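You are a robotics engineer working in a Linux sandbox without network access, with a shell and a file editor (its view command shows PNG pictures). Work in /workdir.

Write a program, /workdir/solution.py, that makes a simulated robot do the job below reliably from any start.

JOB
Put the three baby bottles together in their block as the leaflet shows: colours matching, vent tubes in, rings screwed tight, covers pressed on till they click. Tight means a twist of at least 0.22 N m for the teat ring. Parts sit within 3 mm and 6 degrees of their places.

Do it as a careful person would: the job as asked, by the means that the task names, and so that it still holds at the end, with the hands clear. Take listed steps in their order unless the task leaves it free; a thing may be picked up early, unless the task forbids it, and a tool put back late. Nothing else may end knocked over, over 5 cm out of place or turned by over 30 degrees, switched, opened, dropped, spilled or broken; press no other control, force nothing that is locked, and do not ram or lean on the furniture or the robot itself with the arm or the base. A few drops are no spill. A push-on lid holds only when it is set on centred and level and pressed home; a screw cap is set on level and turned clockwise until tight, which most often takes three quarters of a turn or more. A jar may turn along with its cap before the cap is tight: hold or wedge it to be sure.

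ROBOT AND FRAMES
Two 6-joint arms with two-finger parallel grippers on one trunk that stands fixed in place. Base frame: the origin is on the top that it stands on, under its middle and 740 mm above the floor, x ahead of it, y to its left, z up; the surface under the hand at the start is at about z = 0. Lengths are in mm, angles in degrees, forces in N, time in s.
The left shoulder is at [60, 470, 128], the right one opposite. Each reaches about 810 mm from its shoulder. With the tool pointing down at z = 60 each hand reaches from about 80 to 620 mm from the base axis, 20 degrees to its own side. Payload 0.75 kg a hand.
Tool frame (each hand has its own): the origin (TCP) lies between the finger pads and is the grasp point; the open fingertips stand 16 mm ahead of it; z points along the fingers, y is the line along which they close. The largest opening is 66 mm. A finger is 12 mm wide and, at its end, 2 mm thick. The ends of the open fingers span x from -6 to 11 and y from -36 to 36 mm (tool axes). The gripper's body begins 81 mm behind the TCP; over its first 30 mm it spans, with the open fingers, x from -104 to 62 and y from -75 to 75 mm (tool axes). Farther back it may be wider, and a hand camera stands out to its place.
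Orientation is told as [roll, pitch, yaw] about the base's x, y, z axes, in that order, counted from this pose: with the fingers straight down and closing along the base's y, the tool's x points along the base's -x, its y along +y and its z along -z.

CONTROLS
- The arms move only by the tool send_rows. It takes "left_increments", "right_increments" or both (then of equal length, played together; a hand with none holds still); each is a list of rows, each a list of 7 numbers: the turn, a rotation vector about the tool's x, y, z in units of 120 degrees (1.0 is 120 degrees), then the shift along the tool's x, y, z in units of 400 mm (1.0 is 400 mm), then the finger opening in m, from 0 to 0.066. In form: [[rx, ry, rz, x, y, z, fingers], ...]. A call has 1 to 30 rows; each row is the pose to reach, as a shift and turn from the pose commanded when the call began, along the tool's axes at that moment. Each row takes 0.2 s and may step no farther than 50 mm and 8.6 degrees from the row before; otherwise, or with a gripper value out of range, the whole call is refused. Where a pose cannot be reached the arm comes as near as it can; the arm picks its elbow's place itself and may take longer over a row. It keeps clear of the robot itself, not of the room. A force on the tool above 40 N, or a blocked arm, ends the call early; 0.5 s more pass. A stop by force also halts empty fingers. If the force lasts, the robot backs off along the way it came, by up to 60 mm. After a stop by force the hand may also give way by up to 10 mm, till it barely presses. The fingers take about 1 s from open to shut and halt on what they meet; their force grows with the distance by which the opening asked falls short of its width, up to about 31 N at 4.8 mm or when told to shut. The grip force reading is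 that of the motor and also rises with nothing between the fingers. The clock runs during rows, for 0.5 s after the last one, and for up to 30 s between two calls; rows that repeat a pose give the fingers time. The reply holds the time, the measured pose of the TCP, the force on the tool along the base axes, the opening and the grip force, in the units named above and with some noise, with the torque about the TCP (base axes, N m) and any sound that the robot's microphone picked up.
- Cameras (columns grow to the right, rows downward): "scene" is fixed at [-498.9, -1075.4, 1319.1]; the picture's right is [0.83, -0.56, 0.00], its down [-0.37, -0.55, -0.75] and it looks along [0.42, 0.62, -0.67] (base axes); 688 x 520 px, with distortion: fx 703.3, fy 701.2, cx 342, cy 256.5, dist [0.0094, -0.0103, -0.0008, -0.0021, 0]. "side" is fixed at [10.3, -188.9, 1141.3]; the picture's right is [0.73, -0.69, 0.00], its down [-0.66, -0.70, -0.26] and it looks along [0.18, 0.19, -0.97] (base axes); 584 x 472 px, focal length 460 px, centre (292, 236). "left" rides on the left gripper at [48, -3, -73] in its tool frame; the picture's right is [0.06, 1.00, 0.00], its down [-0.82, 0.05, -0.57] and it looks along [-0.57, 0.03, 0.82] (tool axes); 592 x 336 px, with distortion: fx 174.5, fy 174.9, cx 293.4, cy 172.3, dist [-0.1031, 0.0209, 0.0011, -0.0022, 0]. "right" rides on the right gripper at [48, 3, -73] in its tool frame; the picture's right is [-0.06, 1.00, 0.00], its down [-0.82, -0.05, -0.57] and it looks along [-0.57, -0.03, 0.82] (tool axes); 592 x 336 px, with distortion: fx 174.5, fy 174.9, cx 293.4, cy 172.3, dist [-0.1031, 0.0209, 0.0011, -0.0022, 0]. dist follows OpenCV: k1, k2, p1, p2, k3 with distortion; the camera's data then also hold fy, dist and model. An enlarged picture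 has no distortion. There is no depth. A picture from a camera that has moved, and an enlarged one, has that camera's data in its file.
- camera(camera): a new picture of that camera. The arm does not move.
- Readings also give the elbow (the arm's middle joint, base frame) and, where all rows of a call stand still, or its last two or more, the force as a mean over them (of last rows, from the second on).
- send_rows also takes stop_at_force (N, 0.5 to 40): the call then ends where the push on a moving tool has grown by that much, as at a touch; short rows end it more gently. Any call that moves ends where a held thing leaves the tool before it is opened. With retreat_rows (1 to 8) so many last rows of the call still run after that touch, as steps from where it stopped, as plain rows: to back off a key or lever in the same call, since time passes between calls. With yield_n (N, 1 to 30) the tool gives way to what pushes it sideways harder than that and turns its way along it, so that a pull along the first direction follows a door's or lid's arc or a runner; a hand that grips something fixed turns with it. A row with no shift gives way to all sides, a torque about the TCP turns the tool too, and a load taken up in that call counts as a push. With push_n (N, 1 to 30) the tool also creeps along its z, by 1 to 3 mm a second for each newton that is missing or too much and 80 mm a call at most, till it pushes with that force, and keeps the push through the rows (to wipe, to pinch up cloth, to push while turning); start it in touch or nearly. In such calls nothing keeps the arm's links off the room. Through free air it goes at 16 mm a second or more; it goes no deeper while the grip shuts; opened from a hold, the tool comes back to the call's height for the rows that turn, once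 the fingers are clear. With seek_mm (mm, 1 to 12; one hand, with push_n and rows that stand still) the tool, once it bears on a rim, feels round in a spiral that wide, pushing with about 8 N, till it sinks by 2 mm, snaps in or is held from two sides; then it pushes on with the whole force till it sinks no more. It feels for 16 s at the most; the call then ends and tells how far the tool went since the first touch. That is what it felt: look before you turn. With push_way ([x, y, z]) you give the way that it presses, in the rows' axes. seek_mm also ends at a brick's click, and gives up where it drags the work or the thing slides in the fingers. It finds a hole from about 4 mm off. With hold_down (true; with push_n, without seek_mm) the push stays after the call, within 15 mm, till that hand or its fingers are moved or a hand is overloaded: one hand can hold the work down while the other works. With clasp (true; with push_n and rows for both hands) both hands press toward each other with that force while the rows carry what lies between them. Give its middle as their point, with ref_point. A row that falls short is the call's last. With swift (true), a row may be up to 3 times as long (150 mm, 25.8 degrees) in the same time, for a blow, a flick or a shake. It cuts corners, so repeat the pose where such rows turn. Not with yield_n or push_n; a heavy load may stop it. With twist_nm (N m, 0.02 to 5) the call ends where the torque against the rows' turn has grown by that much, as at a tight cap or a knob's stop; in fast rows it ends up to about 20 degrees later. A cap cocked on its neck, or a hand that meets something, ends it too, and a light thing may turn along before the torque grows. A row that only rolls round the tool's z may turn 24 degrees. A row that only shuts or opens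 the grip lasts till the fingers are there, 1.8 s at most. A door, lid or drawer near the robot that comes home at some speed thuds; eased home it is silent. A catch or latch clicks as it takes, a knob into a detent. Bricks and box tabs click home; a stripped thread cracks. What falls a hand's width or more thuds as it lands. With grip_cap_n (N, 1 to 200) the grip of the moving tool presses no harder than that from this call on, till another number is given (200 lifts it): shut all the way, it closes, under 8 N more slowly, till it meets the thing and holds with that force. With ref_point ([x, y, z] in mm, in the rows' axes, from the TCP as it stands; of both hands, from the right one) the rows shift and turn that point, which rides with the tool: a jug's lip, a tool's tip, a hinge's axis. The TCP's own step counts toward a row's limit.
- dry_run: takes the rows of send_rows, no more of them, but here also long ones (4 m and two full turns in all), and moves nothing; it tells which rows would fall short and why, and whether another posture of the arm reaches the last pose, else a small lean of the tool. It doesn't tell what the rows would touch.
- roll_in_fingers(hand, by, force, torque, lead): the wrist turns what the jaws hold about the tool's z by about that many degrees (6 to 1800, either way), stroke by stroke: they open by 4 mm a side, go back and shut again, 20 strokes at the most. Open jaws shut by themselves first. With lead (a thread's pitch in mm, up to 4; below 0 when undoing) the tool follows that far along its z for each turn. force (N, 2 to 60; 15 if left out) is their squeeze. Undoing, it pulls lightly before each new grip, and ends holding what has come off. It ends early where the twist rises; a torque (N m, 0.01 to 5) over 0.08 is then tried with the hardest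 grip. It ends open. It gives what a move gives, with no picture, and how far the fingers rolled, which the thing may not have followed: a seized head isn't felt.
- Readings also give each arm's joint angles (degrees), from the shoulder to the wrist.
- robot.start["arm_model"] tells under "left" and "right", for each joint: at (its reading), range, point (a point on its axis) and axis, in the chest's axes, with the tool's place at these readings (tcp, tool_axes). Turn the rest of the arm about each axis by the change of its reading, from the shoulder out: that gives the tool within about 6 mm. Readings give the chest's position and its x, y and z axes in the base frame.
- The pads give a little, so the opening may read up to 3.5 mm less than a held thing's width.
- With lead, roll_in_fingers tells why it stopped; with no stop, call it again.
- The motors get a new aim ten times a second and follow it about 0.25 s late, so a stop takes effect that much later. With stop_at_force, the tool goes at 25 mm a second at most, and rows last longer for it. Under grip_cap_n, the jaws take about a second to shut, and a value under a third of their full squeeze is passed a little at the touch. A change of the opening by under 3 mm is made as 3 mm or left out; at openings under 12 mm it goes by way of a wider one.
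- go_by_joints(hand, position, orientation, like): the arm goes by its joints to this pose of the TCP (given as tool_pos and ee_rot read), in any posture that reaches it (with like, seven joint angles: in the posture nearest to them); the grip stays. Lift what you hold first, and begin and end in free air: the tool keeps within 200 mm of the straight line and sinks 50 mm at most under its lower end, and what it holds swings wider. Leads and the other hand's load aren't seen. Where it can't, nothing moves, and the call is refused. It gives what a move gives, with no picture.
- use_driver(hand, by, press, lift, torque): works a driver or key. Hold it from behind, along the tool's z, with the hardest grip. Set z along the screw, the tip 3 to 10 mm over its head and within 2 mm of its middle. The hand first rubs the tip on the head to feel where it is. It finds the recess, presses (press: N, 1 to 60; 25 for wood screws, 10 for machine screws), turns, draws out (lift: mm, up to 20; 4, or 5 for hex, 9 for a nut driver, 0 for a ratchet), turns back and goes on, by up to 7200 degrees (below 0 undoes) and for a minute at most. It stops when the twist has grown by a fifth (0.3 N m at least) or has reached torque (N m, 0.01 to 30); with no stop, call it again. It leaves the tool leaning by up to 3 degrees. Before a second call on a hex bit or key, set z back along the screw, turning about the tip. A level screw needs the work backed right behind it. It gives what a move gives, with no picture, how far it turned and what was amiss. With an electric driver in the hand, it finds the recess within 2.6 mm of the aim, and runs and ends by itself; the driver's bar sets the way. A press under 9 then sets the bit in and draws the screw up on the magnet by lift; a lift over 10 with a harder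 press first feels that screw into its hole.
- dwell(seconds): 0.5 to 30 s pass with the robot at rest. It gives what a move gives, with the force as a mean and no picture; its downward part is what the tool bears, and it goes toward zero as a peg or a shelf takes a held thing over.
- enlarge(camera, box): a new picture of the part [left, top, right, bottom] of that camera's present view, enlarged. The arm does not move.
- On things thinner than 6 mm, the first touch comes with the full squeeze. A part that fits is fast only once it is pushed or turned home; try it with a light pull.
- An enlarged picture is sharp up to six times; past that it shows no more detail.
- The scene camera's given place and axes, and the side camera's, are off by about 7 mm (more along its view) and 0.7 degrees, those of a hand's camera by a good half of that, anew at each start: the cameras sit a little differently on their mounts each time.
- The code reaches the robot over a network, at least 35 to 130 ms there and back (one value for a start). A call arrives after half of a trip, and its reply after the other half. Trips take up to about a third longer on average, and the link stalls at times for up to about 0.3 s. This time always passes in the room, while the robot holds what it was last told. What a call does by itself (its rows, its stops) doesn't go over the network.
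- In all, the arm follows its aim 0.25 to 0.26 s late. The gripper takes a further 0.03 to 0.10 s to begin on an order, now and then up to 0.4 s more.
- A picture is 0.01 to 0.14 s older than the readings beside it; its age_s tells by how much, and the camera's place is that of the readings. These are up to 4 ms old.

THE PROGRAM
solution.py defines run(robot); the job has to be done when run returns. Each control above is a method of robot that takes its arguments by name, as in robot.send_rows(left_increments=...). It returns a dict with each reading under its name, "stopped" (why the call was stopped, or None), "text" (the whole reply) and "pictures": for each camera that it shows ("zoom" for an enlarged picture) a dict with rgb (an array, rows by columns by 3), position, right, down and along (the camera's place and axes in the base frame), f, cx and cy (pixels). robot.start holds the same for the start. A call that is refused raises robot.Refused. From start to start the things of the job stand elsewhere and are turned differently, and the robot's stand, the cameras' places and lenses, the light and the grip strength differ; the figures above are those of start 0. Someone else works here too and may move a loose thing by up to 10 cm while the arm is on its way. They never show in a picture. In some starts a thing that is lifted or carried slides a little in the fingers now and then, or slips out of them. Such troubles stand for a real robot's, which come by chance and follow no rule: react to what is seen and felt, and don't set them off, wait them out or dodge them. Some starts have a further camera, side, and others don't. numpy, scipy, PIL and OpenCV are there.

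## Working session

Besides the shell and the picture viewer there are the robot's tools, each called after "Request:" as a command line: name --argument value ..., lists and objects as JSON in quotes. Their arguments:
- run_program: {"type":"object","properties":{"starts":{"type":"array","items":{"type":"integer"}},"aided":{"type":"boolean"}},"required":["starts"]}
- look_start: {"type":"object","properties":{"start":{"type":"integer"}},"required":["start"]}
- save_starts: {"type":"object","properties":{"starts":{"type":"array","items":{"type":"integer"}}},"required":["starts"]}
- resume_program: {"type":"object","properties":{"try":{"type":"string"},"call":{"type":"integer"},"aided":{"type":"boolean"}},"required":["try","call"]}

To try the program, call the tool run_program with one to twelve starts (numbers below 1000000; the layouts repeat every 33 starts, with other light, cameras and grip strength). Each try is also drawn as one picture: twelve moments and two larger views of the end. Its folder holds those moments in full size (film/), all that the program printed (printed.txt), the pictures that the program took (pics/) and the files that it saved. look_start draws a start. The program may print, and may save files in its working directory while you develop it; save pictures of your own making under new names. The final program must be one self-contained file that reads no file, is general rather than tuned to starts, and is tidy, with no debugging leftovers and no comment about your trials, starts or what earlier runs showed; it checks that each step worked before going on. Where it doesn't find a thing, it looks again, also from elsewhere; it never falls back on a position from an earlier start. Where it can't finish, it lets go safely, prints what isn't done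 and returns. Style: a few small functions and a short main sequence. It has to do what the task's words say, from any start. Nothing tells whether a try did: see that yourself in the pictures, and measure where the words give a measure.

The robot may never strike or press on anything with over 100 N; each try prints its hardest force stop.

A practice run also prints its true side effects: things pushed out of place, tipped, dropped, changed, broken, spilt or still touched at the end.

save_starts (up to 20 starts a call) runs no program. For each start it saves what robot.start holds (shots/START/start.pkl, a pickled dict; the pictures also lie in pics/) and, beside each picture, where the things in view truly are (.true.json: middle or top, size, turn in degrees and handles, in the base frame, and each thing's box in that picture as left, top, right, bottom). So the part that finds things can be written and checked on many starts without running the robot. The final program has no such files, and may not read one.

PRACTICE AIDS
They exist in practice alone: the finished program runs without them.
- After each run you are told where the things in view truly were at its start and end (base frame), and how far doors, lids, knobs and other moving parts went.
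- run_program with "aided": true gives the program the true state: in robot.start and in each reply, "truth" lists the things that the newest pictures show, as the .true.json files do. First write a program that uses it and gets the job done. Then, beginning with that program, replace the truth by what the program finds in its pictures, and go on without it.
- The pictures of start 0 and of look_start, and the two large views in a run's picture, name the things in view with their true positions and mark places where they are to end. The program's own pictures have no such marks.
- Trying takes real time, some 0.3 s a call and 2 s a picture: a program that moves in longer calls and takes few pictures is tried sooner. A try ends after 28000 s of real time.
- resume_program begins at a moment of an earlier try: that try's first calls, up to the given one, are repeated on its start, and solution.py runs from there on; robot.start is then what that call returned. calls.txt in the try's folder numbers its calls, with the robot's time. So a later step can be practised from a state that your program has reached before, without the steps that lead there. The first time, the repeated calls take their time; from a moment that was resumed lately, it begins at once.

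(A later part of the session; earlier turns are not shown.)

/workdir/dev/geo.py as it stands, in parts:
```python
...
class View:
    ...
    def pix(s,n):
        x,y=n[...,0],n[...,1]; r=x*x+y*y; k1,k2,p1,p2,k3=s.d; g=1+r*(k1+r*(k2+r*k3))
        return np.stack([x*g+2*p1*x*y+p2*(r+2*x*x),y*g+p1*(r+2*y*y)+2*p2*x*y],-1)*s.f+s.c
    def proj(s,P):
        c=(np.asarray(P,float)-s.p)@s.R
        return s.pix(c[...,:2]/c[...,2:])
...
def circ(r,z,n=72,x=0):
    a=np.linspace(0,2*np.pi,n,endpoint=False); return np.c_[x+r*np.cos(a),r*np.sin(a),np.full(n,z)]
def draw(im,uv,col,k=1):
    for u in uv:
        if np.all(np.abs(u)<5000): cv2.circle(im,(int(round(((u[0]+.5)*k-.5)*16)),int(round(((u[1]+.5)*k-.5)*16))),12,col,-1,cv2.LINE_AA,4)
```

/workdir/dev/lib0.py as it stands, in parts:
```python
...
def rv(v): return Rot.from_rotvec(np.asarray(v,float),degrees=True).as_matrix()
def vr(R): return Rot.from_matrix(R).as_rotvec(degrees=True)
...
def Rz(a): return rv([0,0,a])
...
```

View /workdir/v/a.png

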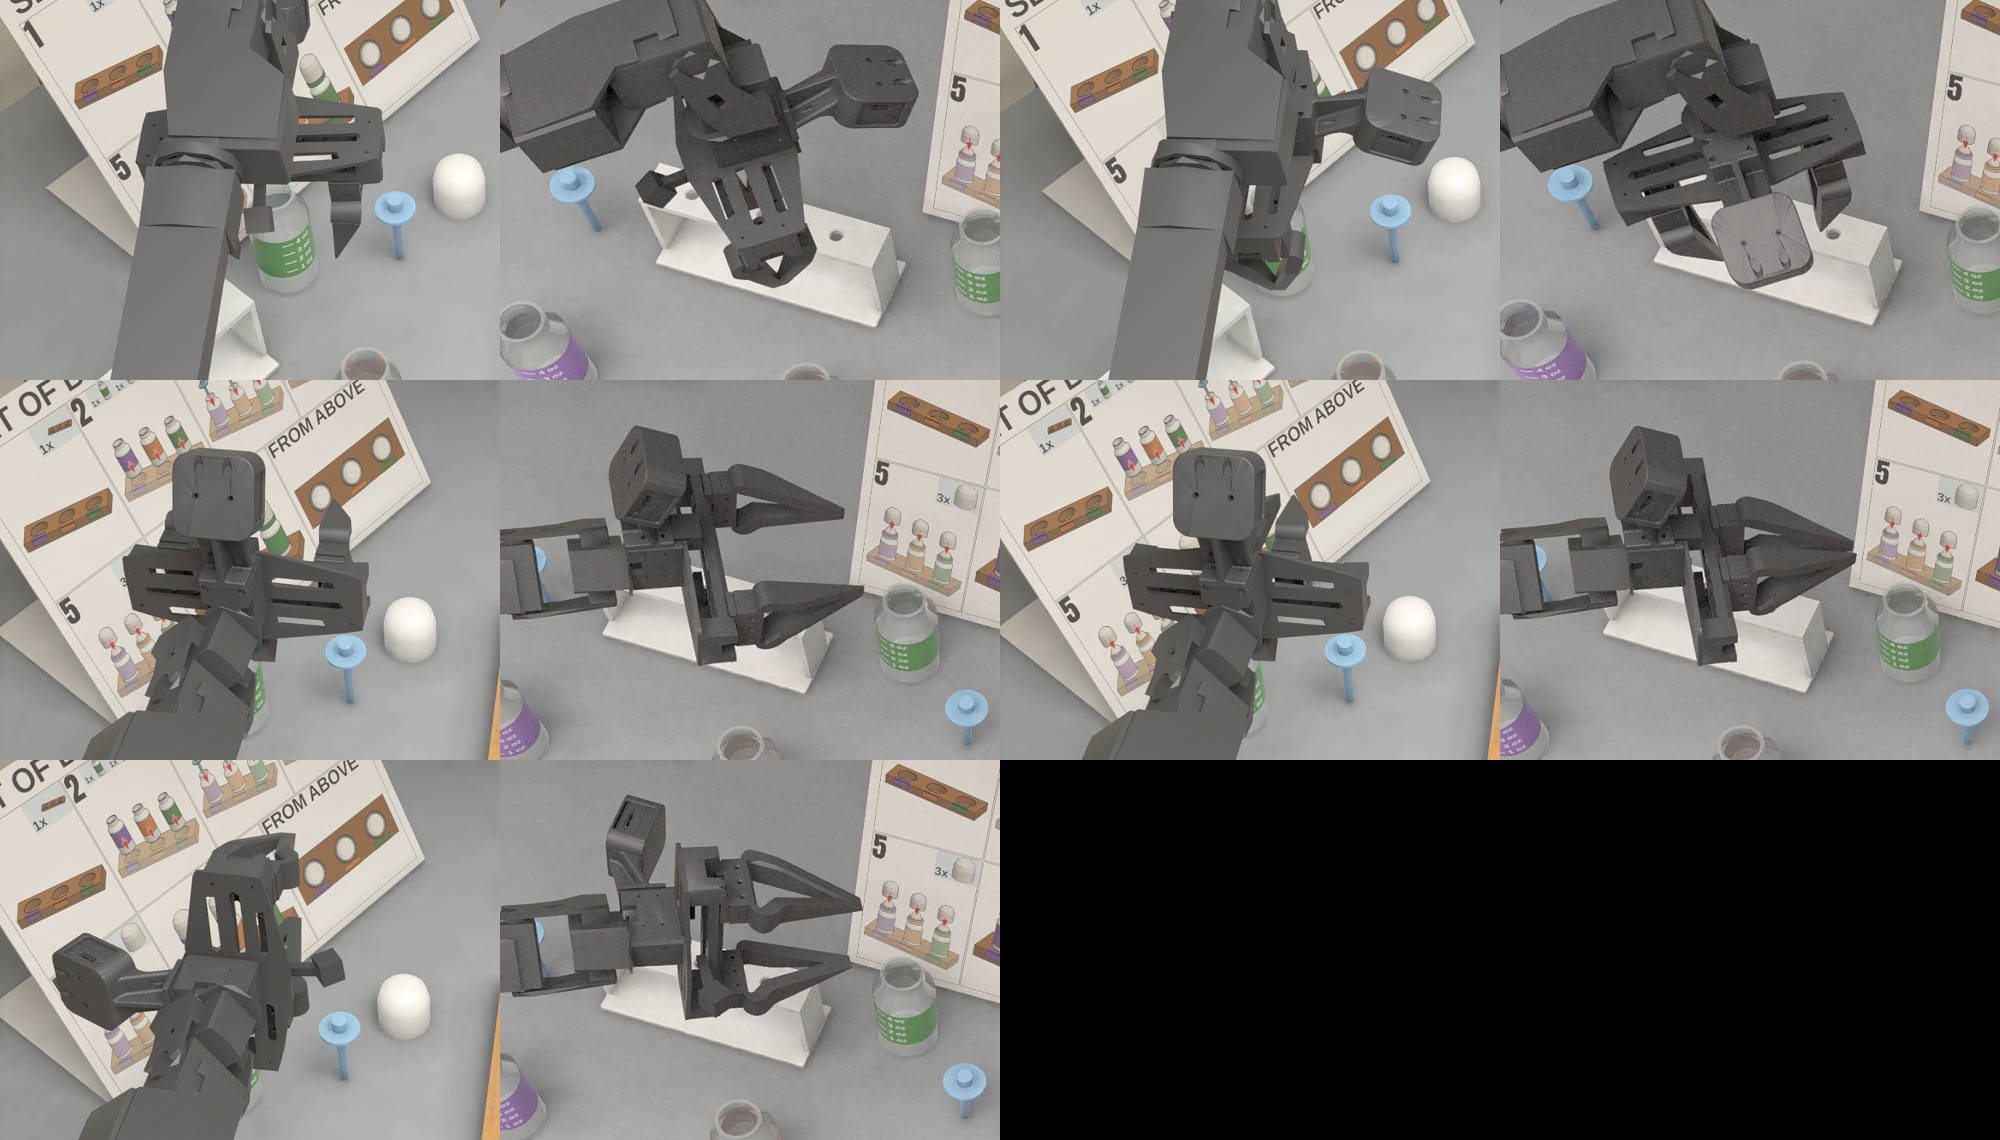

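```bash
cd /workdir; echo $PYTHONPATH; python3 dev/fitdim.py && echo ok
```

```text
[ 8.  -1.5 -3.6  0.7  0.1  0.4] [-1.8  0.5 -1.5  1.   1.4  1.8  0.8  0.2 -0.9 -1.   2.5 -3.5 -2.4  2.   0.4 -0.6  0.4  0.9 -0.2 -0.2  1.1  0.6]
ok
```

View /workdir/v/a.png

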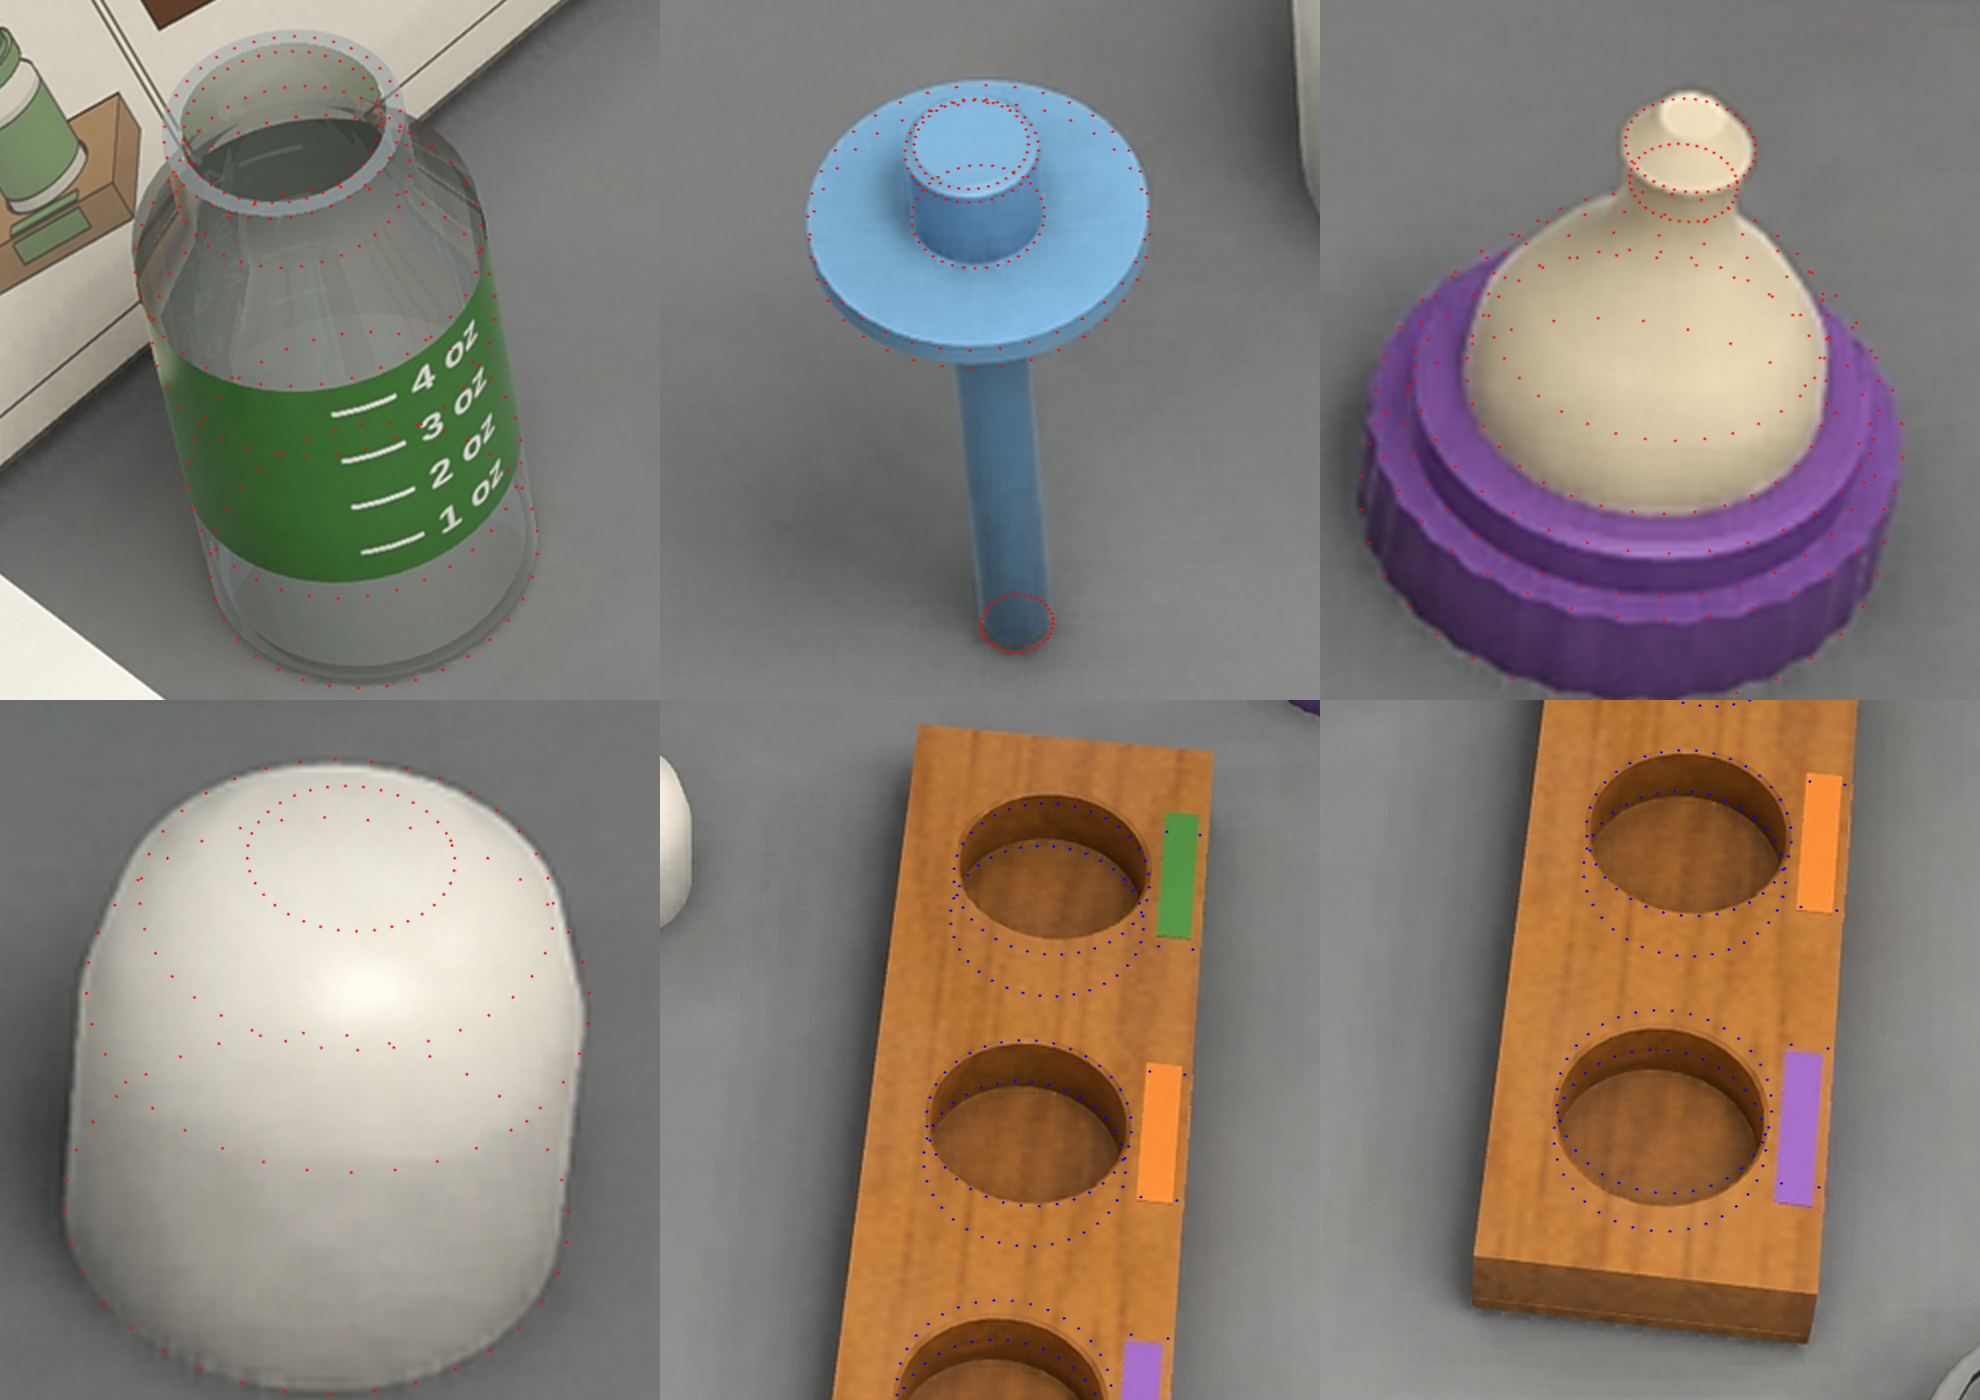

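```bash
cd /workdir; cat > dev/fit0.py <<'E'
from geo import *
DIM=dict(lab0=30,lab1=72,labr=27.2,neck=18.3,bore=15.3,bh=112,fl0=70.5,fl1=73.3,flr=18,kr=7,sr=3.8,rr=24.7,rh=12,r2=21.3,rh2=18,tr=17,cr=24.6,cr2=24.2,ch2=30,cr3=20,ch3=42,cr4=10,ch4=47.7,pitch=95,pr=28,pz=8,bx=145,by=45,bz=30,nr=6.2,nz=49.5)
def shapes(D):
    D=type('D',(),D)
    return dict(
     bottle=dict(hulls=[('own',[(D.labr,D.lab0),(D.labr,D.lab1)])],rims=[('-own',D.labr,D.lab1),('any',D.neck,D.bh),('any',D.bore,D.bh)],cyl=[(27,D.lab0,D.lab1)]),
     tube=dict(hulls=[('blue',[(D.sr,1),(D.sr,70)]),('blue',[(D.flr,D.fl0),(D.flr,D.fl1)]),('blue',[(D.kr,73),(D.kr,84),(6,85)])],rims=[],cyl=[(4,0,70),(18,70.5,73),(7,73,85)]),
     ring=dict(hulls=[('own',[(D.rr,0),(D.rr,D.rh)]),('own',[(D.r2,12),(D.r2,D.rh2)]),('cream',[(5,47),(D.nr,D.nz),(3,53)])],rims=[('-own',D.tr,D.rh2)],cyl=[(24.5,0,12),(21,12,18),(16.5,18,26),(13,26,33),(8,33,39),(5,39,52)]),
     cover=dict(hulls=[('white',[(D.cr,0),(D.cr2,D.ch2),(D.cr3,D.ch3),(D.cr4,D.ch4),(2,49)])],rims=[],cyl=[(24.5,0,33),(20,33,43),(10,43,48)]))
SHAPES=shapes(DIM)
HUE=dict(green=(112,35,.25),purple=(275,35,.22),orange=(22,16,.45),wood=(27,16,.42),blue=(205,25,.18),cream=(40,22,.12))
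def balance(rgb):
    a=rgb[::4,::4].reshape(-1,3).astype(float)+1; m=a.mean(1); a=a[(m>60)&(a.max(1)<245)]
    c=np.log(a[:,[0,2]]/a[:,[1]]); o=np.zeros(2)
    for w in(.25,.15,.1,.06,.06): 
        k=np.exp(-((c-o)**2).sum(1)/2/w/w); o=k@c/k.sum()
    return np.exp([-o[0],0,-o[1]]).astype(np.float32)
def member(c,cls):
    hsv=cv2.cvtColor(np.ascontiguousarray(c,np.float32),cv2.COLOR_RGB2HSV); h,s,v=hsv[...,0],hsv[...,1],hsv[...,2]
    if cls=='white': return np.clip((.25-s)/.08,0,1)*np.clip((v-50)/20,0,1)
    h0,w,s0=HUE[cls]
    return np.clip(2-2*np.abs(h-h0)/w+.5,0,1)*np.clip((s-s0)/.12+.5,0,1)*np.clip((s*v-8)/8,0,1)
class Thing:
    def __init__(s,kind,p,R=np.eye(3),col=None): s.kind,s.p,s.R,s.col=kind,np.array(p,float),R.copy(),col
def resample(P,n):
    P=np.vstack([P,P[:1]]); d=np.r_[0,np.cumsum(np.linalg.norm(np.diff(P,axis=0),axis=1))]; t=(np.arange(n)+.5)/n*d[-1]
    f=lambda t: np.stack([np.interp(t,d,P[:,i],period=d[-1]) for i in range(3)],1)
    return f(t),f(t+.3)-f(t-.3)
def hull(P,eye):
    d=P-eye; z=d.mean(0); z/=np.linalg.norm(z); x=np.cross(z,[.1,.9,.3]); x/=np.linalg.norm(x); y=np.cross(z,x)
    uv=np.c_[d@x,d@y]/(d@z)[:,None]
    return P[cv2.convexHull((uv*1000).astype(np.float32),returnPoints=False)[:,0]]
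def outline(t,eye,S=None,D=None):
    S=S or SHAPES; D=D or DIM
    e=(eye-t.p)@t.R; out=[]
    if t.kind=='block':
        box=np.array([[x,y,z] for x in(-D['bx'],D['bx']) for y in(-D['by'],D['by']) for z in(0,D['bz'])],float)
        out.append(('wood',hull(box,e),90))
        for k in(-1,0,1):
            out.append(('dark',circ(D['pr'],D['bz'],48,k*D['pitch']),30))
    else:
        for cls,prof in S[t.kind]['hulls']: out.append((cls,hull(np.vstack([circ(r,z,48) for r,z in prof]),e),40 if prof[0][0]>10 or prof[1][1]-prof[0][1]>50 else 14))
        for cls,r,z in S[t.kind]['rims']: out.append((cls,circ(r,z,48),30))
    res=[]
    for i,(cls,P,n) in enumerate(out):
        X,T=resample(P,n); N=np.cross(T,X-e); N/=np.linalg.norm(N,axis=1)[:,None]; N*=np.sign(((X-P.mean(0))*N).sum(1))[:,None]
        if t.kind=='bottle' and i<2:
            k=(X[:,:2]@e[:2]>27*27-60)|((X[:,2]<D['lab1']-1)&(X[:,2]>D['lab0']+1)) 
        else: k=np.ones(n,bool)
        if cls[0]=='-': N=-N; cls=cls[1:]
        res.append((t.col if cls=='own' else cls,X[k]@t.R.T+t.p,N[k]@t.R.T,i,k))
    return res
def hidden(X,eye,things):
    h=np.zeros(len(X),bool)
    for t in things:
        a=(X-t.p)@t.R; d=(eye-X)@t.R
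        if t.kind=='block':
            lo,hi=(np.array([-144,-44,0])-a)/d,(np.array([144,44,29])-a)/d
            h|=np.maximum(np.minimum(lo,hi).max(1),0)<np.maximum(lo,hi).min(1); continue
        tc=-(a[:,:2]*d[:,:2]).sum(1)/(d[:,:2]**2).sum(1)
        for r,z0,z1 in SHAPES[t.kind]['cyl']:
            u,w=(z0+.5-a[:,2])/d[:,2],(z1-.5-a[:,2])/d[:,2]; lo,hi=np.maximum(np.minimum(u,w),0),np.minimum(np.maximum(u,w),1)
            h|=(lo<hi)&(np.linalg.norm(a[:,:2]+np.clip(tc,lo,hi)[:,None]*d[:,:2],axis=1)<r-1)
    return h
def edges(v,cls,X,N,reach):
    if not hasattr(v,'img'): v.img=cv2.GaussianBlur(v.rgb.astype(np.float32)*v.wb,(0,0),.7)
    c=(X-v.p)@v.R; front=(c[:,2]>10)&(np.hypot(c[:,0],c[:,1])<2.3*c[:,2])
    u=v.proj(X); J=np.stack([v.proj(X+.1*e)-u for e in np.eye(3)],2)/.1
    T=np.cross(N,X-v.p); t=np.einsum('nij,nj->ni',J,T); n=np.c_[t[:,1],-t[:,0]]; n/=np.linalg.norm(n,axis=1)[:,None]
    g=np.einsum('ni,nij->nj',n,J); sg=np.sign((g*N).sum(1))[:,None]; n*=sg; g*=sg
    L=int(reach)+4; s=np.arange(-L,L+1); m=(u[:,None]+s[None,:,None]*n[:,None]).astype(np.float32); m=np.nan_to_num(m).clip(-9999,9999)
    tt=np.c_[n[:,1],-n[:,0]].astype(np.float32)[:,None]
    P=sum(cv2.remap(v.img,m+k*tt,None,cv2.INTER_LINEAR,borderMode=cv2.BORDER_REPLICATE) for k in(-1,0,1))/3
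    G=(P[:,2:]-P[:,:-2])/2; mag=np.sqrt((G**2).mean(2))[:,2:-2]; ins,out=P[:,:-6],P[:,6:]; ins=(ins+P[:,1:-5])/2; out=(out+P[:,5:-1])/2; lum=G.mean(2)[:,2:-2]
    if cls=='any': w=1
    elif cls=='dark': w=(lum>0)*member(ins,'wood')*member(out,'wood')
    elif cls=='white': w=member(ins,cls)*np.maximum(lum>0,1-member(out,cls))
    else: w=member(ins,cls)*(1-member(out,cls))
    w=w*(out.max(2)>v.dark)
    peak=(mag[:,1:-1]>=mag[:,2:])&(mag[:,1:-1]>mag[:,:-2]); s=s[4:-4]
    sc=(np.sqrt(mag)*w*(mag>1.5))[:,1:-1]*peak*np.exp(-.7*(s/reach)**2)
    i=sc.argmax(1); k=np.arange(len(X)); a,b,c=mag[k,i],mag[k,i+1],mag[k,i+2]
    off=s[i]+.5*(a-c)/np.minimum(a-2*b+c,-1e-6); H,W=v.rgb.shape[:2]
    seen=front&(u[:,0]>3)&(u[:,0]<W-4)&(u[:,1]>3)&(u[:,1]<H-4)
    return seen&(sc[k,i]>.6),off,g,u,n,seen
def measure(v,things,reach):
    M=[]
    for j,t in enumerate(things):
        if (t.p-v.p)@v.R[:,2]<-50: continue
        for cls,X,N,i,k in outline(t,v.p):
            vis=~hidden(X,v.p,things)
            if not vis.any(): continue
            ok,off,g,u,n,seen=edges(v,cls,X,N,reach); ok&=vis
            if ok.any(): M.append(dict(j=j,i=i,cls=cls,X=X[ok],off=off[ok],g=g[ok],u=u[ok],n=n[ok],ok=ok))
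    return M
def overlay(v,things,M,k=2):
    im=cv2.resize(v.rgb[:,:,::-1],None,fx=k,fy=k,interpolation=cv2.INTER_CUBIC)
    for t in things:
        for cls,X,N,i,_ in outline(t,v.p):
            X=X[~hidden(X,v.p,things)&((X-v.p)@v.R[:,2]>.4*np.linalg.norm(X-v.p,axis=1))]
            if len(X): draw(im,v.proj(X),(0,0,255),k)
    for m in M: draw(im,m['u']+m['n']*m['off'][:,None],(0,255,255),k)
    return im
def truth_things(tr):
    T=[]; nb=nr=0; cols=['purple','orange','green']
    for t in tr:
        c=np.array(t['centre'],float); n=t['name']
        if n=='bottle block': T.append(Thing('block',c*[1,1,0],Rz(t['yaw'])))
        elif n=='vented bottle': T.append(Thing('bottle',c*[1,1,0],col=cols[nb])); nb+=1
        elif n=='teat ring': T.append(Thing('ring',c*[1,1,0],col=cols[nr])); nr+=1
        elif n=='teat cover': T.append(Thing('cover',c*[1,1,0]))
        elif n=='vent tube' and t['tilt']==0: T.append(Thing('tube',c*[1,1,0]))
    return T
def mkview(p,wb=None):
    v=View(p); v.wb=balance(p['rgb']) if wb is None else wb; v.dark=38; return v
def coarse(v,things):
    img=v.rgb.astype(np.float32)*v.wb; best=0
    maps={c:cv2.GaussianBlur(member(img,c),(0,0),2) for c in HUE}
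    g=img.mean(2); maps['white']=cv2.GaussianBlur(np.clip((g-cv2.medianBlur(g.astype(np.uint8),61))/60,0,1)*member(img,'white'),(0,0),2)
    a=np.arange(-7,7.1,1); W=np.array(np.meshgrid(a,a,a)).reshape(3,-1).T; Rs=rv(W); sc=-1e-3*(W**2).sum(1)
    for t in things:
        if t.kind=='block': P=np.array([[x,y,30] for x in(-130,-48,48,130) for y in(-25,0,35)]); c='wood'; w=.5
        else:
            z={'bottle':50,'tube':74,'ring':10,'cover':25}[t.kind]; P=circ({'bottle':15,'tube':8,'ring':20,'cover':12}[t.kind],z,6); c=t.col or {'tube':'blue','cover':'white'}[t.kind]; w=1
        for p in P@t.R.T+t.p:
            cc=np.einsum('j,njk->nk',p-v.p,Rs@v.R); ok=cc[:,2]>.45*np.linalg.norm(cc,axis=1); u=v.pix(cc[:,:2]/cc[:,2:]).astype(np.float32).clip(-999,9999)
            sc+=w*ok*cv2.remap(maps[c],u[None],None,cv2.INTER_LINEAR)[0]
    return W[sc.argmax()]
def localize(vs,things,sched=(10,8,6,4,3,2.5,2.5)):
    p0,R0=vs[0].p.copy(),vs[0].R.copy(); x=np.r_[0,0,0,coarse(vs[0],things)]
    for it,reach in enumerate(sched):
        for v in vs: v.p=p0+x[:3]; v.R=rv(x[3:])@R0
        Ms=[measure(v,things,reach*(1 if v is vs[0] else 1.4)) for v in vs]; M=sum(Ms,[])
        if not M: return None
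        X,g,r=[np.concatenate([m[k] for m in M]) for k in('X','g','off')]
        J=-np.c_[g,np.cross(X-vs[0].p,g)*np.pi/180]; P=np.diag(1/np.array([15,15,15,4,4,4.])**2); d=np.zeros(6)
        for k in range(6):
            e=r-J@d; w=1/(1+(e/max(reach/5,.5))**2)**2*.3
            H=J.T@(J*w[:,None])+P; d=np.linalg.solve(H,J.T@(w*r)-P@x)
        x[:3]+=d[:3]; x[3:]=vr(rv(d[3:])@rv(x[3:]))
    for v in vs: v.p=p0+x[:3]; v.R=rv(x[3:])@R0
    return x,H,Ms,np.median(np.abs(e)),(np.abs(e)<1).sum()
E
cat > dev/cal1.py <<'E'
from fit0 import *
out={}
for run in('005_start4','005_start5','005_start23'):
    st,data,LOG=pickle.load(open(f'runs/{run}/data.pkl','rb'))
    T=truth_things(st['truth']); ims=[]; o=[]
    for k,d in enumerate(data):
        v=mkview(d['pic']); z=mkview(d['zoom'],v.wb); t=time.time(); r=localize([v,z],T)
        if r is None: continue
        x,H,Ms,e,n=r; sd=np.sqrt(np.diag(np.linalg.inv(H)))
        o.append(dict(k=k,side=d['side'],x=x,H=H,n=n,e=e,r=d['r'],p=v.p,R=v.R,p0=View(d['pic']).p,R0=View(d['pic']).R))
        if run=='005_start5': print(k,d['side'][0],x,'sd',sd[:3].max().round(1),sd[3:].max().round(2),e.round(2),n,np.round(d['r'][d['side']+'_joint angles']))
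        if k in(3,30,12,38): ims.append(overlay(v,T,Ms[0],1.5))
    out[run]=o
    cv2.imwrite(f'v/{run}.png',np.vstack([np.hstack(ims[:2]),np.hstack(ims[2:4])]))
print(time.time()-t)
pickle.dump(out,open('v/cal1.pkl','wb'))
E
python3 dev/cal1.py 2>&1 | tail -52
```

```text
0 l [0.6 1.5 3.2 0.7 0.7 0.1] sd 0.6 0.16 0.63 341 [ 24. -16.   0. 116.   3.  88. -14.]
1 l [-0.4  2.1  2.3  0.9 -0.4  0.4] sd 2.1 0.5 0.3 309 [53.  1.  0. 96. -8. 61. 12.]
2 l [ 1.2  1.1  3.   0.8  0.2 -0.1] sd 0.7 0.15 0.44 477 [ 38. -24.   0. 122.  10.  74. -24.]
3 l [ 5.7  3.9  3.1  1.1  1.  -0.2] sd 1.1 0.21 0.33 590 [69.  2.  0. 87.  0. 76. 67.]
4 l [-1.6  6.3  1.5  0.1  0.8 -0.7] sd 1.4 0.31 0.38 258 [ 29.  -7.   0. 102.  11.  71.  58.]
5 l [ 5.5  4.9  4.   1.   1.1 -0. ] sd 1.6 0.33 0.28 490 [ 66.  40.   0.  30.  -3. 113.  59.]
6 l [ 4.8  3.3  2.5  1.2  0.6 -0.2] sd 0.6 0.14 0.37 641 [ 70. -23.   0. 120.  -5.  60.  54.]
7 l [ 4.5  4.   2.9  1.   0.6 -0.2] sd 1.3 0.27 0.32 593 [60. 16.  0. 66. -0. 91. 36.]
8 l [ 7.7  2.2  3.8  0.8  0.9 -0.5] sd 0.8 0.17 0.44 480 [ 52.  -7.   0.  97.   8. 100.  -6.]
9 l [-2.7  4.6  1.4  0.9  0.1 -0.7] sd 4.3 1.01 0.42 153 [50.  1.  0. 94. -5. 62. 63.]
10 l [4.3 1.6 3.4 0.6 0.8 0. ] sd 0.8 0.16 0.31 404 [ 31. -18.   0. 111.  -8.  71. -33.]
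11 l [ 5.4  3.3 -1.6  0.1  0.4 -0.5] sd 2.1 0.46 0.57 177 [ 58.  31.   0.  45.   2.  86. -27.]
12 l [ 7.1 -0.5  2.4  1.1  0.6 -0.6] sd 1.4 0.31 0.3 239 [ 57.  14.   0.  82.   8.  61. -18.]
13 l [ 5.3  2.   3.2  0.8  0.2 -0.2] sd 0.5 0.13 0.47 449 [ 64. -16.   0. 111.  -3.  84.  -7.]
14 l [3.7 0.5 2.9 0.8 0.6 0.1] sd 1.7 0.31 0.28 407 [ 41.  -5.   0.  95.  -1.  78. -41.]
15 l [-1.4  2.6  2.5  1.  -0.4 -0.5] sd 1.8 0.49 0.78 96 [49. 17.  0. 77.  7. 64. 30.]
16 l [ 1.2  8.6  2.2 -0.5 -0.7 -0.3] sd 2.3 0.54 0.5 190 [62. 28.  0. 57. -4. 86. -3.]
17 l [ 4.3  2.9  2.8  0.6  0.8 -0.3] sd 0.6 0.12 0.33 526 [ 33. -22.   0. 112.   2.  77. -21.]
18 l [ 5.1  2.4  2.8  0.9  0.  -0.4] sd 1.2 0.28 0.35 349 [70.  7.  0. 89.  5. 70.  6.]
19 l [ 0.7  3.1  2.7  0.7  1.3 -0.3] sd 0.9 0.2 0.34 369 [32.  2.  0. 87. -1. 93. 59.]
20 l [ 3.5 -1.1  2.9  0.7  0.3 -0.2] sd 1.0 0.21 0.42 439 [ 45.   3.   0.  98.   7.  72. -57.]
21 l [ 3.9 -1.3  6.5  1.1  0.4 -0.1] sd 1.8 0.41 0.37 323 [ 41. -12.   0. 111.  -0.  84. -49.]
22 l [ 1.1  3.8  2.5  0.7  0.3 -0.5] sd 1.2 0.27 0.45 351 [43. 24.  0. 63.  8. 98. 30.]
23 l [ 4.9  3.8  4.5  1.   1.1 -0.3] sd 0.8 0.18 0.32 582 [66.  8.  0. 89.  2. 88. 65.]
24 r [ 5.4 -3.8 -3.4  0.3  2.1  0.2] sd 1.9 0.32 0.46 507 [ 44. -16.   0. 110.  -4.  71. -58.]
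25 r [-5.1 -3.3  4.9 -0.8 -0.1  0.2] sd 1.8 0.45 0.49 245 [ 51.  -4.   0. 107.  13.  71.  18.]
26 r [-2.9 -6.9  6.9  0.3  0.7 -0.3] sd 3.8 0.9 0.46 240 [ 56.  17.   0.  78. -10.  94.  32.]
27 r [ 5.3 -6.4  6.4 -0.4  1.6  0.9] sd 1.7 0.25 0.54 408 [ 49.  35.   0.  34.   8. 107. -18.]
28 r [ 1.9 -6.2  4.5 -0.1  2.  -0. ] sd 1.5 0.31 0.33 258 [ 48. -22.   0. 124.  -3.  68.   6.]
29 r [ 6.9 -8.9  6.7 -0.6  1.6  0.6] sd 1.8 0.3 0.34 506 [ 68.   8.   0.  84.   7.  78. -19.]
30 r [ 1.6 -3.5  2.8  0.6  1.9  0.4] sd 1.6 0.31 0.23 324 [ 31.  -9.   0. 103.   9.  72.  27.]
31 r [ 8.4 -5.8  7.3 -1.1  1.4  0.1] sd 1.2 0.22 0.45 598 [ 78.  15.   0.  71.  -9.  90. -59.]
32 r [ 3.9 -5.3  7.8 -0.5  2.2 -0. ] sd 1.7 0.36 0.29 246 [ 68.  -4.   0. 105.  -5.  80.  54.]
33 r [ 6.6 -5.3  7.  -1.1  1.1  0.1] sd 1.2 0.25 0.38 528 [ 75.  14.   0.  81.  -2.  80. -62.]
34 r [ 2.2  3.5 -2.5  0.3  2.1  1.1] sd 6.4 1.22 0.71 123 [24.  3.  0. 88. 11. 95. 61.]
35 r [ 2.4 -6.   8.5 -0.8  1.7 -0. ] sd 1.2 0.24 0.38 395 [72.  3.  0. 97. -6. 77. 38.]
36 r [ 3.6 -5.   9.2 -0.5  1.5  0.4] sd 1.0 0.17 0.37 683 [ 70.  31.   0.  44.   2. 103.  64.]
37 r [-8.  -1.4  1.9 -0.9 -0.4 -0.6] sd 1.8 0.48 0.51 181 [ 57. -16.   0. 119. -13.  69.  72.]
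38 r [ 4.3 -5.   8.5 -0.2  2.1  0.1] sd 4.4 0.92 0.33 302 [67.  5.  0. 88. -5. 93. 69.]
39 r [ 2.1 -3.3  9.3 -0.7  1.6  0. ] sd 1.8 0.37 0.35 312 [69.  7.  0. 87. -2. 92. 59.]
40 r [ 0.1 -4.6 -2.8 -0.7  0.3 -1. ] sd 10.2 2.59 1.15 16 [ 40.  -5.   0. 109.  -0.  55.  58.]
41 r [ 6.  -6.9  4.1  0.1  2.   0.3] sd 1.2 0.26 0.37 581 [ 42.   1.   0. 101.   7.  82. -63.]
42 r [ 3.7 -7.5  2.6 -0.4  1.7 -0.3] sd 1.5 0.26 0.39 524 [ 49. -17.   0. 121. -17.  55. -48.]
43 r [ 0.5 -0.3 -2.3 -1.1  0.2  2.9] sd 10.2 2.2 0.25 23 [ 32. -16.   0. 113. -10.  85.  55.]
44 r [ 4.4 -8.   6.  -0.3  2.   0.1] sd 1.3 0.24 0.46 645 [ 59. -11.   0. 104.  -3.  80.  -8.]
45 r [ 4.  -7.3  1.4  0.   1.8  0.5] sd 1.9 0.34 0.65 372 [47.  2.  0. 88. -3. 68. -6.]
46 r [ 6.5 -5.2  8.9 -0.4  1.9  0.5] sd 1.1 0.21 0.32 532 [ 58.  31.   0.  50.   3. 107. -12.]
47 r [ 3.3 -6.8  7.9 -0.4  1.3  0.4] sd 0.9 0.2 0.39 559 [70. 17.  0. 80. 15. 66. 57.]
1.233278751373291
```

View /workdir/v/005_start5.png

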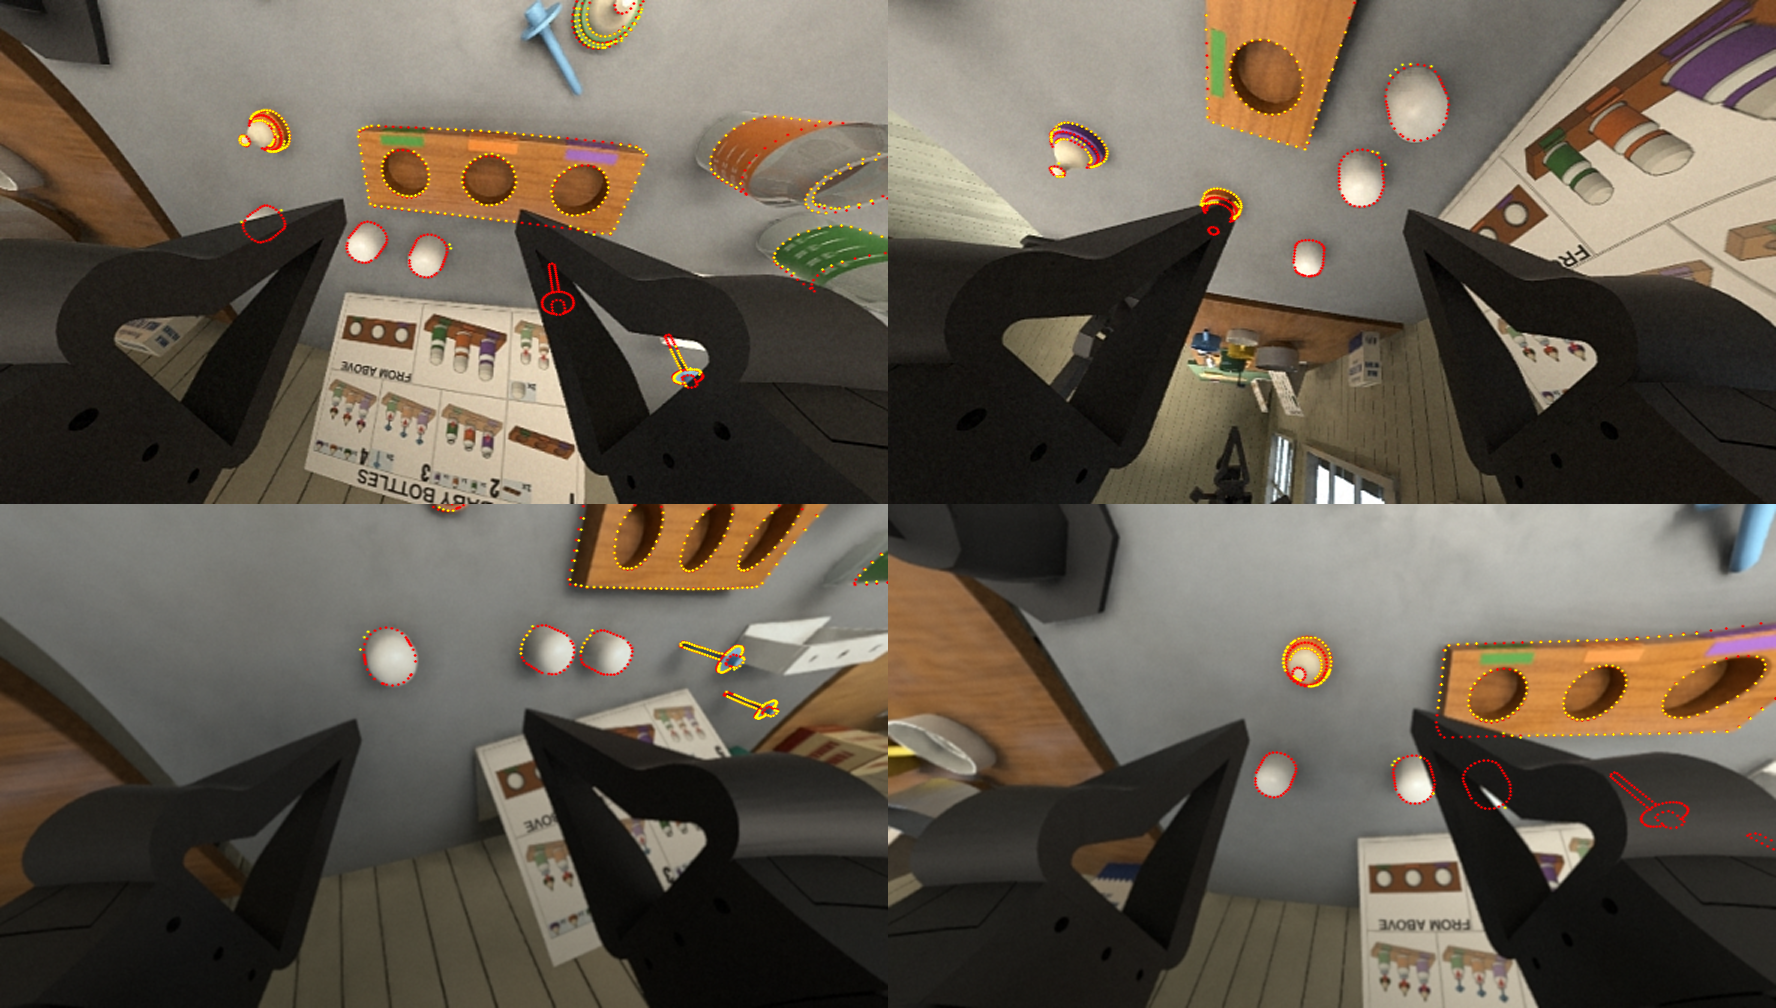

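```bash
cd /workdir; cat > dev/cal2.py <<'E'
from fit0 import *
out=pickle.load(open('v/cal1.pkl','rb'))
def axes(side,q):
    q=q6(q)*SG[side]; R=Rz(q[0]); A=[(SH[side],np.array([0,0,1.])),(SH[side],R[:,1])]; R=R@Ry(q[1]); e=SH[side]+R@[59.55,0,300]; A.append((e,R[:,1])); R=R@Ry(q[2]-90); w=e+R@[300,0,0]
    A.append((w,R[:,0])); R=R@Rx(q[3]); A.append((w,R[:,1])); R=R@Ry(q[4]); A.append((w,R[:,0])); return A
for run,o in out.items():
  for side in('left','right'):
    L=[d for d in o if d['side']==side and d['n']>230 and d['e']<.6]
    print(run,side,len(L),'mean x',np.mean([d['x'] for d in L],0),'sd',np.std([d['x'] for d in L],0))
    def design(d,mode):
        q=d['r'][side+'_joint angles']; p,R=fk(side,q); c=d['p0']; cols=[]; k=np.pi/180
        A=axes(side,q)
        for a,w in A: cols.append(np.r_[np.cross(w,c-a)*k,w])
        for i in range(3): cols.append(np.r_[R[:,i],0,0,0])
        for i in range(3): cols.append(np.r_[0,0,0,R[:,i]])
        pr=[2]*6+[4]*3+[1]*3
        if mode>=1:
            for i in(1,2,3,4):
                a,w=A[i]; m=np.cross(p-R[:,2]*100-a,[0,0,-1])@w/300; cols.append(np.r_[np.cross(w,c-a)*k,w]*m); pr.append(1.5)
        if mode>=2:
            for i in range(3): cols.append(np.eye(6)[i]); pr.append(5)
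            for i in range(2): w=np.eye(3)[i]; cols.append(np.r_[np.cross(w,c-SH[side])*k,w]); pr.append(1)
        return np.array(cols).T,np.array(pr)
    for mode in(0,1,2):
        Hs=0;b=0
        for d in L:
            J,pr=design(d,mode); W=np.linalg.inv(np.linalg.inv(d['H'])*2+np.diag([.5,.5,.5,.1,.1,.1])**2); Hs=Hs+J.T@W@J; b=b+J.T@W@d['x']
        th=np.linalg.solve(Hs+np.diag(1/pr**2.),b)
        E=np.array([d['x']-design(d,mode)[0]@th for d in L])
        print('  ',mode,'res',np.array2string(np.median(np.abs(E),0)*1.48,precision=2),np.array2string(th,precision=1))
E
python3 dev/cal2.py
```

```text
005_start4 left 19 mean x [ 1.8  0.4 -0.7 -2.   0.3 -0.1] sd [1.5 1.8 1.8 0.3 0.5 0.3]
   0 res [1.11 0.86 0.79 0.06 0.21 0.1 ] [ 0.5 -0.3  0.3 -1.8 -1.2  0.7  0.2  3.2  1.5 -0.2 -0.1  0.1]
   1 res [1.04 0.81 0.74 0.05 0.19 0.09] [ 0.5 -0.4  0.6 -1.9 -1.2  0.7  0.2  3.2  1.7 -0.2 -0.1  0.1  0.  -0.3  0.4  0.5]
   2 res [1.1  0.52 0.76 0.04 0.16 0.08] [ 0.5  0.4  0.2 -1.6 -1.4  0.7 -0.5  3.   2.3 -0.3 -0.1  0.1 -0.1 -0.1  0.7  0.4 -2.2  0.8  1.4 -0.6 -0. ]
005_start4 right 23 mean x [ 3.7 -9.6 12.3 -1.1  1.9  3. ] sd [4.2 2.5 1.7 0.8 0.5 0.4]
   0 res [3.12 1.71 0.65 0.24 0.56 0.13] [-1.3  0.2 -0.7  1.4  2.4 -3.4  3.5 -1.4 -9.4  0.1 -0.2 -1. ]
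   1 res [2.93 1.94 0.59 0.26 0.51 0.12] [-1.4  0.5 -0.9  1.4  2.4 -3.4  3.7 -1.5 -9.9  0.1 -0.3 -1.  -0.2  0.2 -1.3 -0.1]
   2 res [0.95 0.52 0.28 0.07 0.13 0.09] [ -0.5   0.1   0.2   1.5   2.   -3.    4.   -0.4 -10.    0.3  -0.2  -0.7   0.   -0.    0.6   0.4   8.4  -1.9   2.7   0.2  -0. ]
005_start5 left 19 mean x [ 3.8  2.4  3.1  0.8  0.6 -0.2] sd [2.4 1.9 1.  0.3 0.4 0.2]
   0 res [1.75 1.   1.1  0.17 0.26 0.14] [ 0.3  0.2 -0.6 -0.1  1.2  0.6 -2.   2.9 -0.6 -0.2  0.3 -0.1]
   1 res [1.88 0.99 0.82 0.15 0.23 0.14] [ 0.3  0.4 -1.3 -0.1  1.3  0.6 -1.8  2.9 -0.7 -0.2  0.3 -0.1 -0.1  0.6  0.1 -0.7]
   2 res [1.02 0.64 0.51 0.16 0.32 0.14] [ 0.1 -0.5 -0.5  0.1  1.2  0.3 -1.5  2.5  0.3 -0.3  0.3 -0.   0.3  0.2  0.7  0.1  2.1 -1.6  1.1 -0.2  0.2]
005_start5 right 19 mean x [ 3.6 -5.7  6.1 -0.4  1.6  0.2] sd [3.2 1.5 3.  0.4 0.6 0.3]
   0 res [5.24 1.69 1.57 0.27 0.98 0.12] [-0.8 -0.1 -0.3  0.8  1.3 -0.9  1.8 -0.8 -4.6 -0.1  0.2 -0.1]
   1 res [4.21 2.19 1.65 0.26 0.84 0.12] [-0.8  0.4 -0.5  0.8  1.4 -0.9  2.4 -1.  -5.1 -0.1  0.1 -0.1 -0.3  0.  -0.5 -0.3]
   2 res [1.4  1.46 1.08 0.23 0.33 0.08] [-0.1 -0.4  0.4  0.8  1.  -0.3  3.1 -0.3 -2.6 -0.1  0.1 -0.1 -0.1  0.   1.5  0.1  6.8  0.1  3.9  0.1  0.4]
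005_start23 left 19 mean x [ 3.1  2.   0.5 -1.5 -0.1 -1.6] sd [0.9 2.4 1.8 0.3 0.4 0.3]
   0 res [0.89 0.9  0.47 0.1  0.13 0.06] [ 0.4 -0.6  0.6 -1.3 -1.   1.9 -1.6  3.3  0.3  0.  -0.2  0.2]
   1 res [0.77 0.87 0.37 0.07 0.1  0.04] [ 0.4 -0.9  1.6 -1.3 -1.1  1.9 -1.8  3.3  0.5  0.  -0.2  0.2  0.2 -0.9  0.6  1. ]
   2 res [0.43 0.35 0.36 0.06 0.06 0.04] [ 0.4 -0.2  0.7 -1.2 -1.3  1.8 -2.9  2.7  1.1 -0.1 -0.1  0.3  0.  -0.3  0.5  0.6 -2.1  2.3  1.3 -0.3  0.1]
005_start23 right 23 mean x [-1.3 -0.2  4.6  2.1  1.9 -1.8] sd [2.3 3.1 2.2 0.4 0.5 0.4]
   0 res [1.41 0.92 0.5  0.17 0.3  0.11] [-0.8 -0.6  0.2  2.5 -0.3  0.7  1.3  1.  -2.2 -0.1 -0.1  0.2]
   1 res [1.67 0.61 0.33 0.16 0.34 0.1 ] [-0.8 -0.8  0.7  2.5 -0.4  0.7  1.1  1.1 -2.  -0.1 -0.1  0.1  0.1 -0.4  0.6  0.2]
   2 res [1.23 0.94 0.52 0.16 0.19 0.09] [-0.8 -0.4  0.3  2.4 -0.5  0.8  0.8  1.6 -1.7 -0.  -0.   0.1  0.1 -0.2  0.4  0.2 -0.7 -1.5  1.4  0.1  0.3]
```

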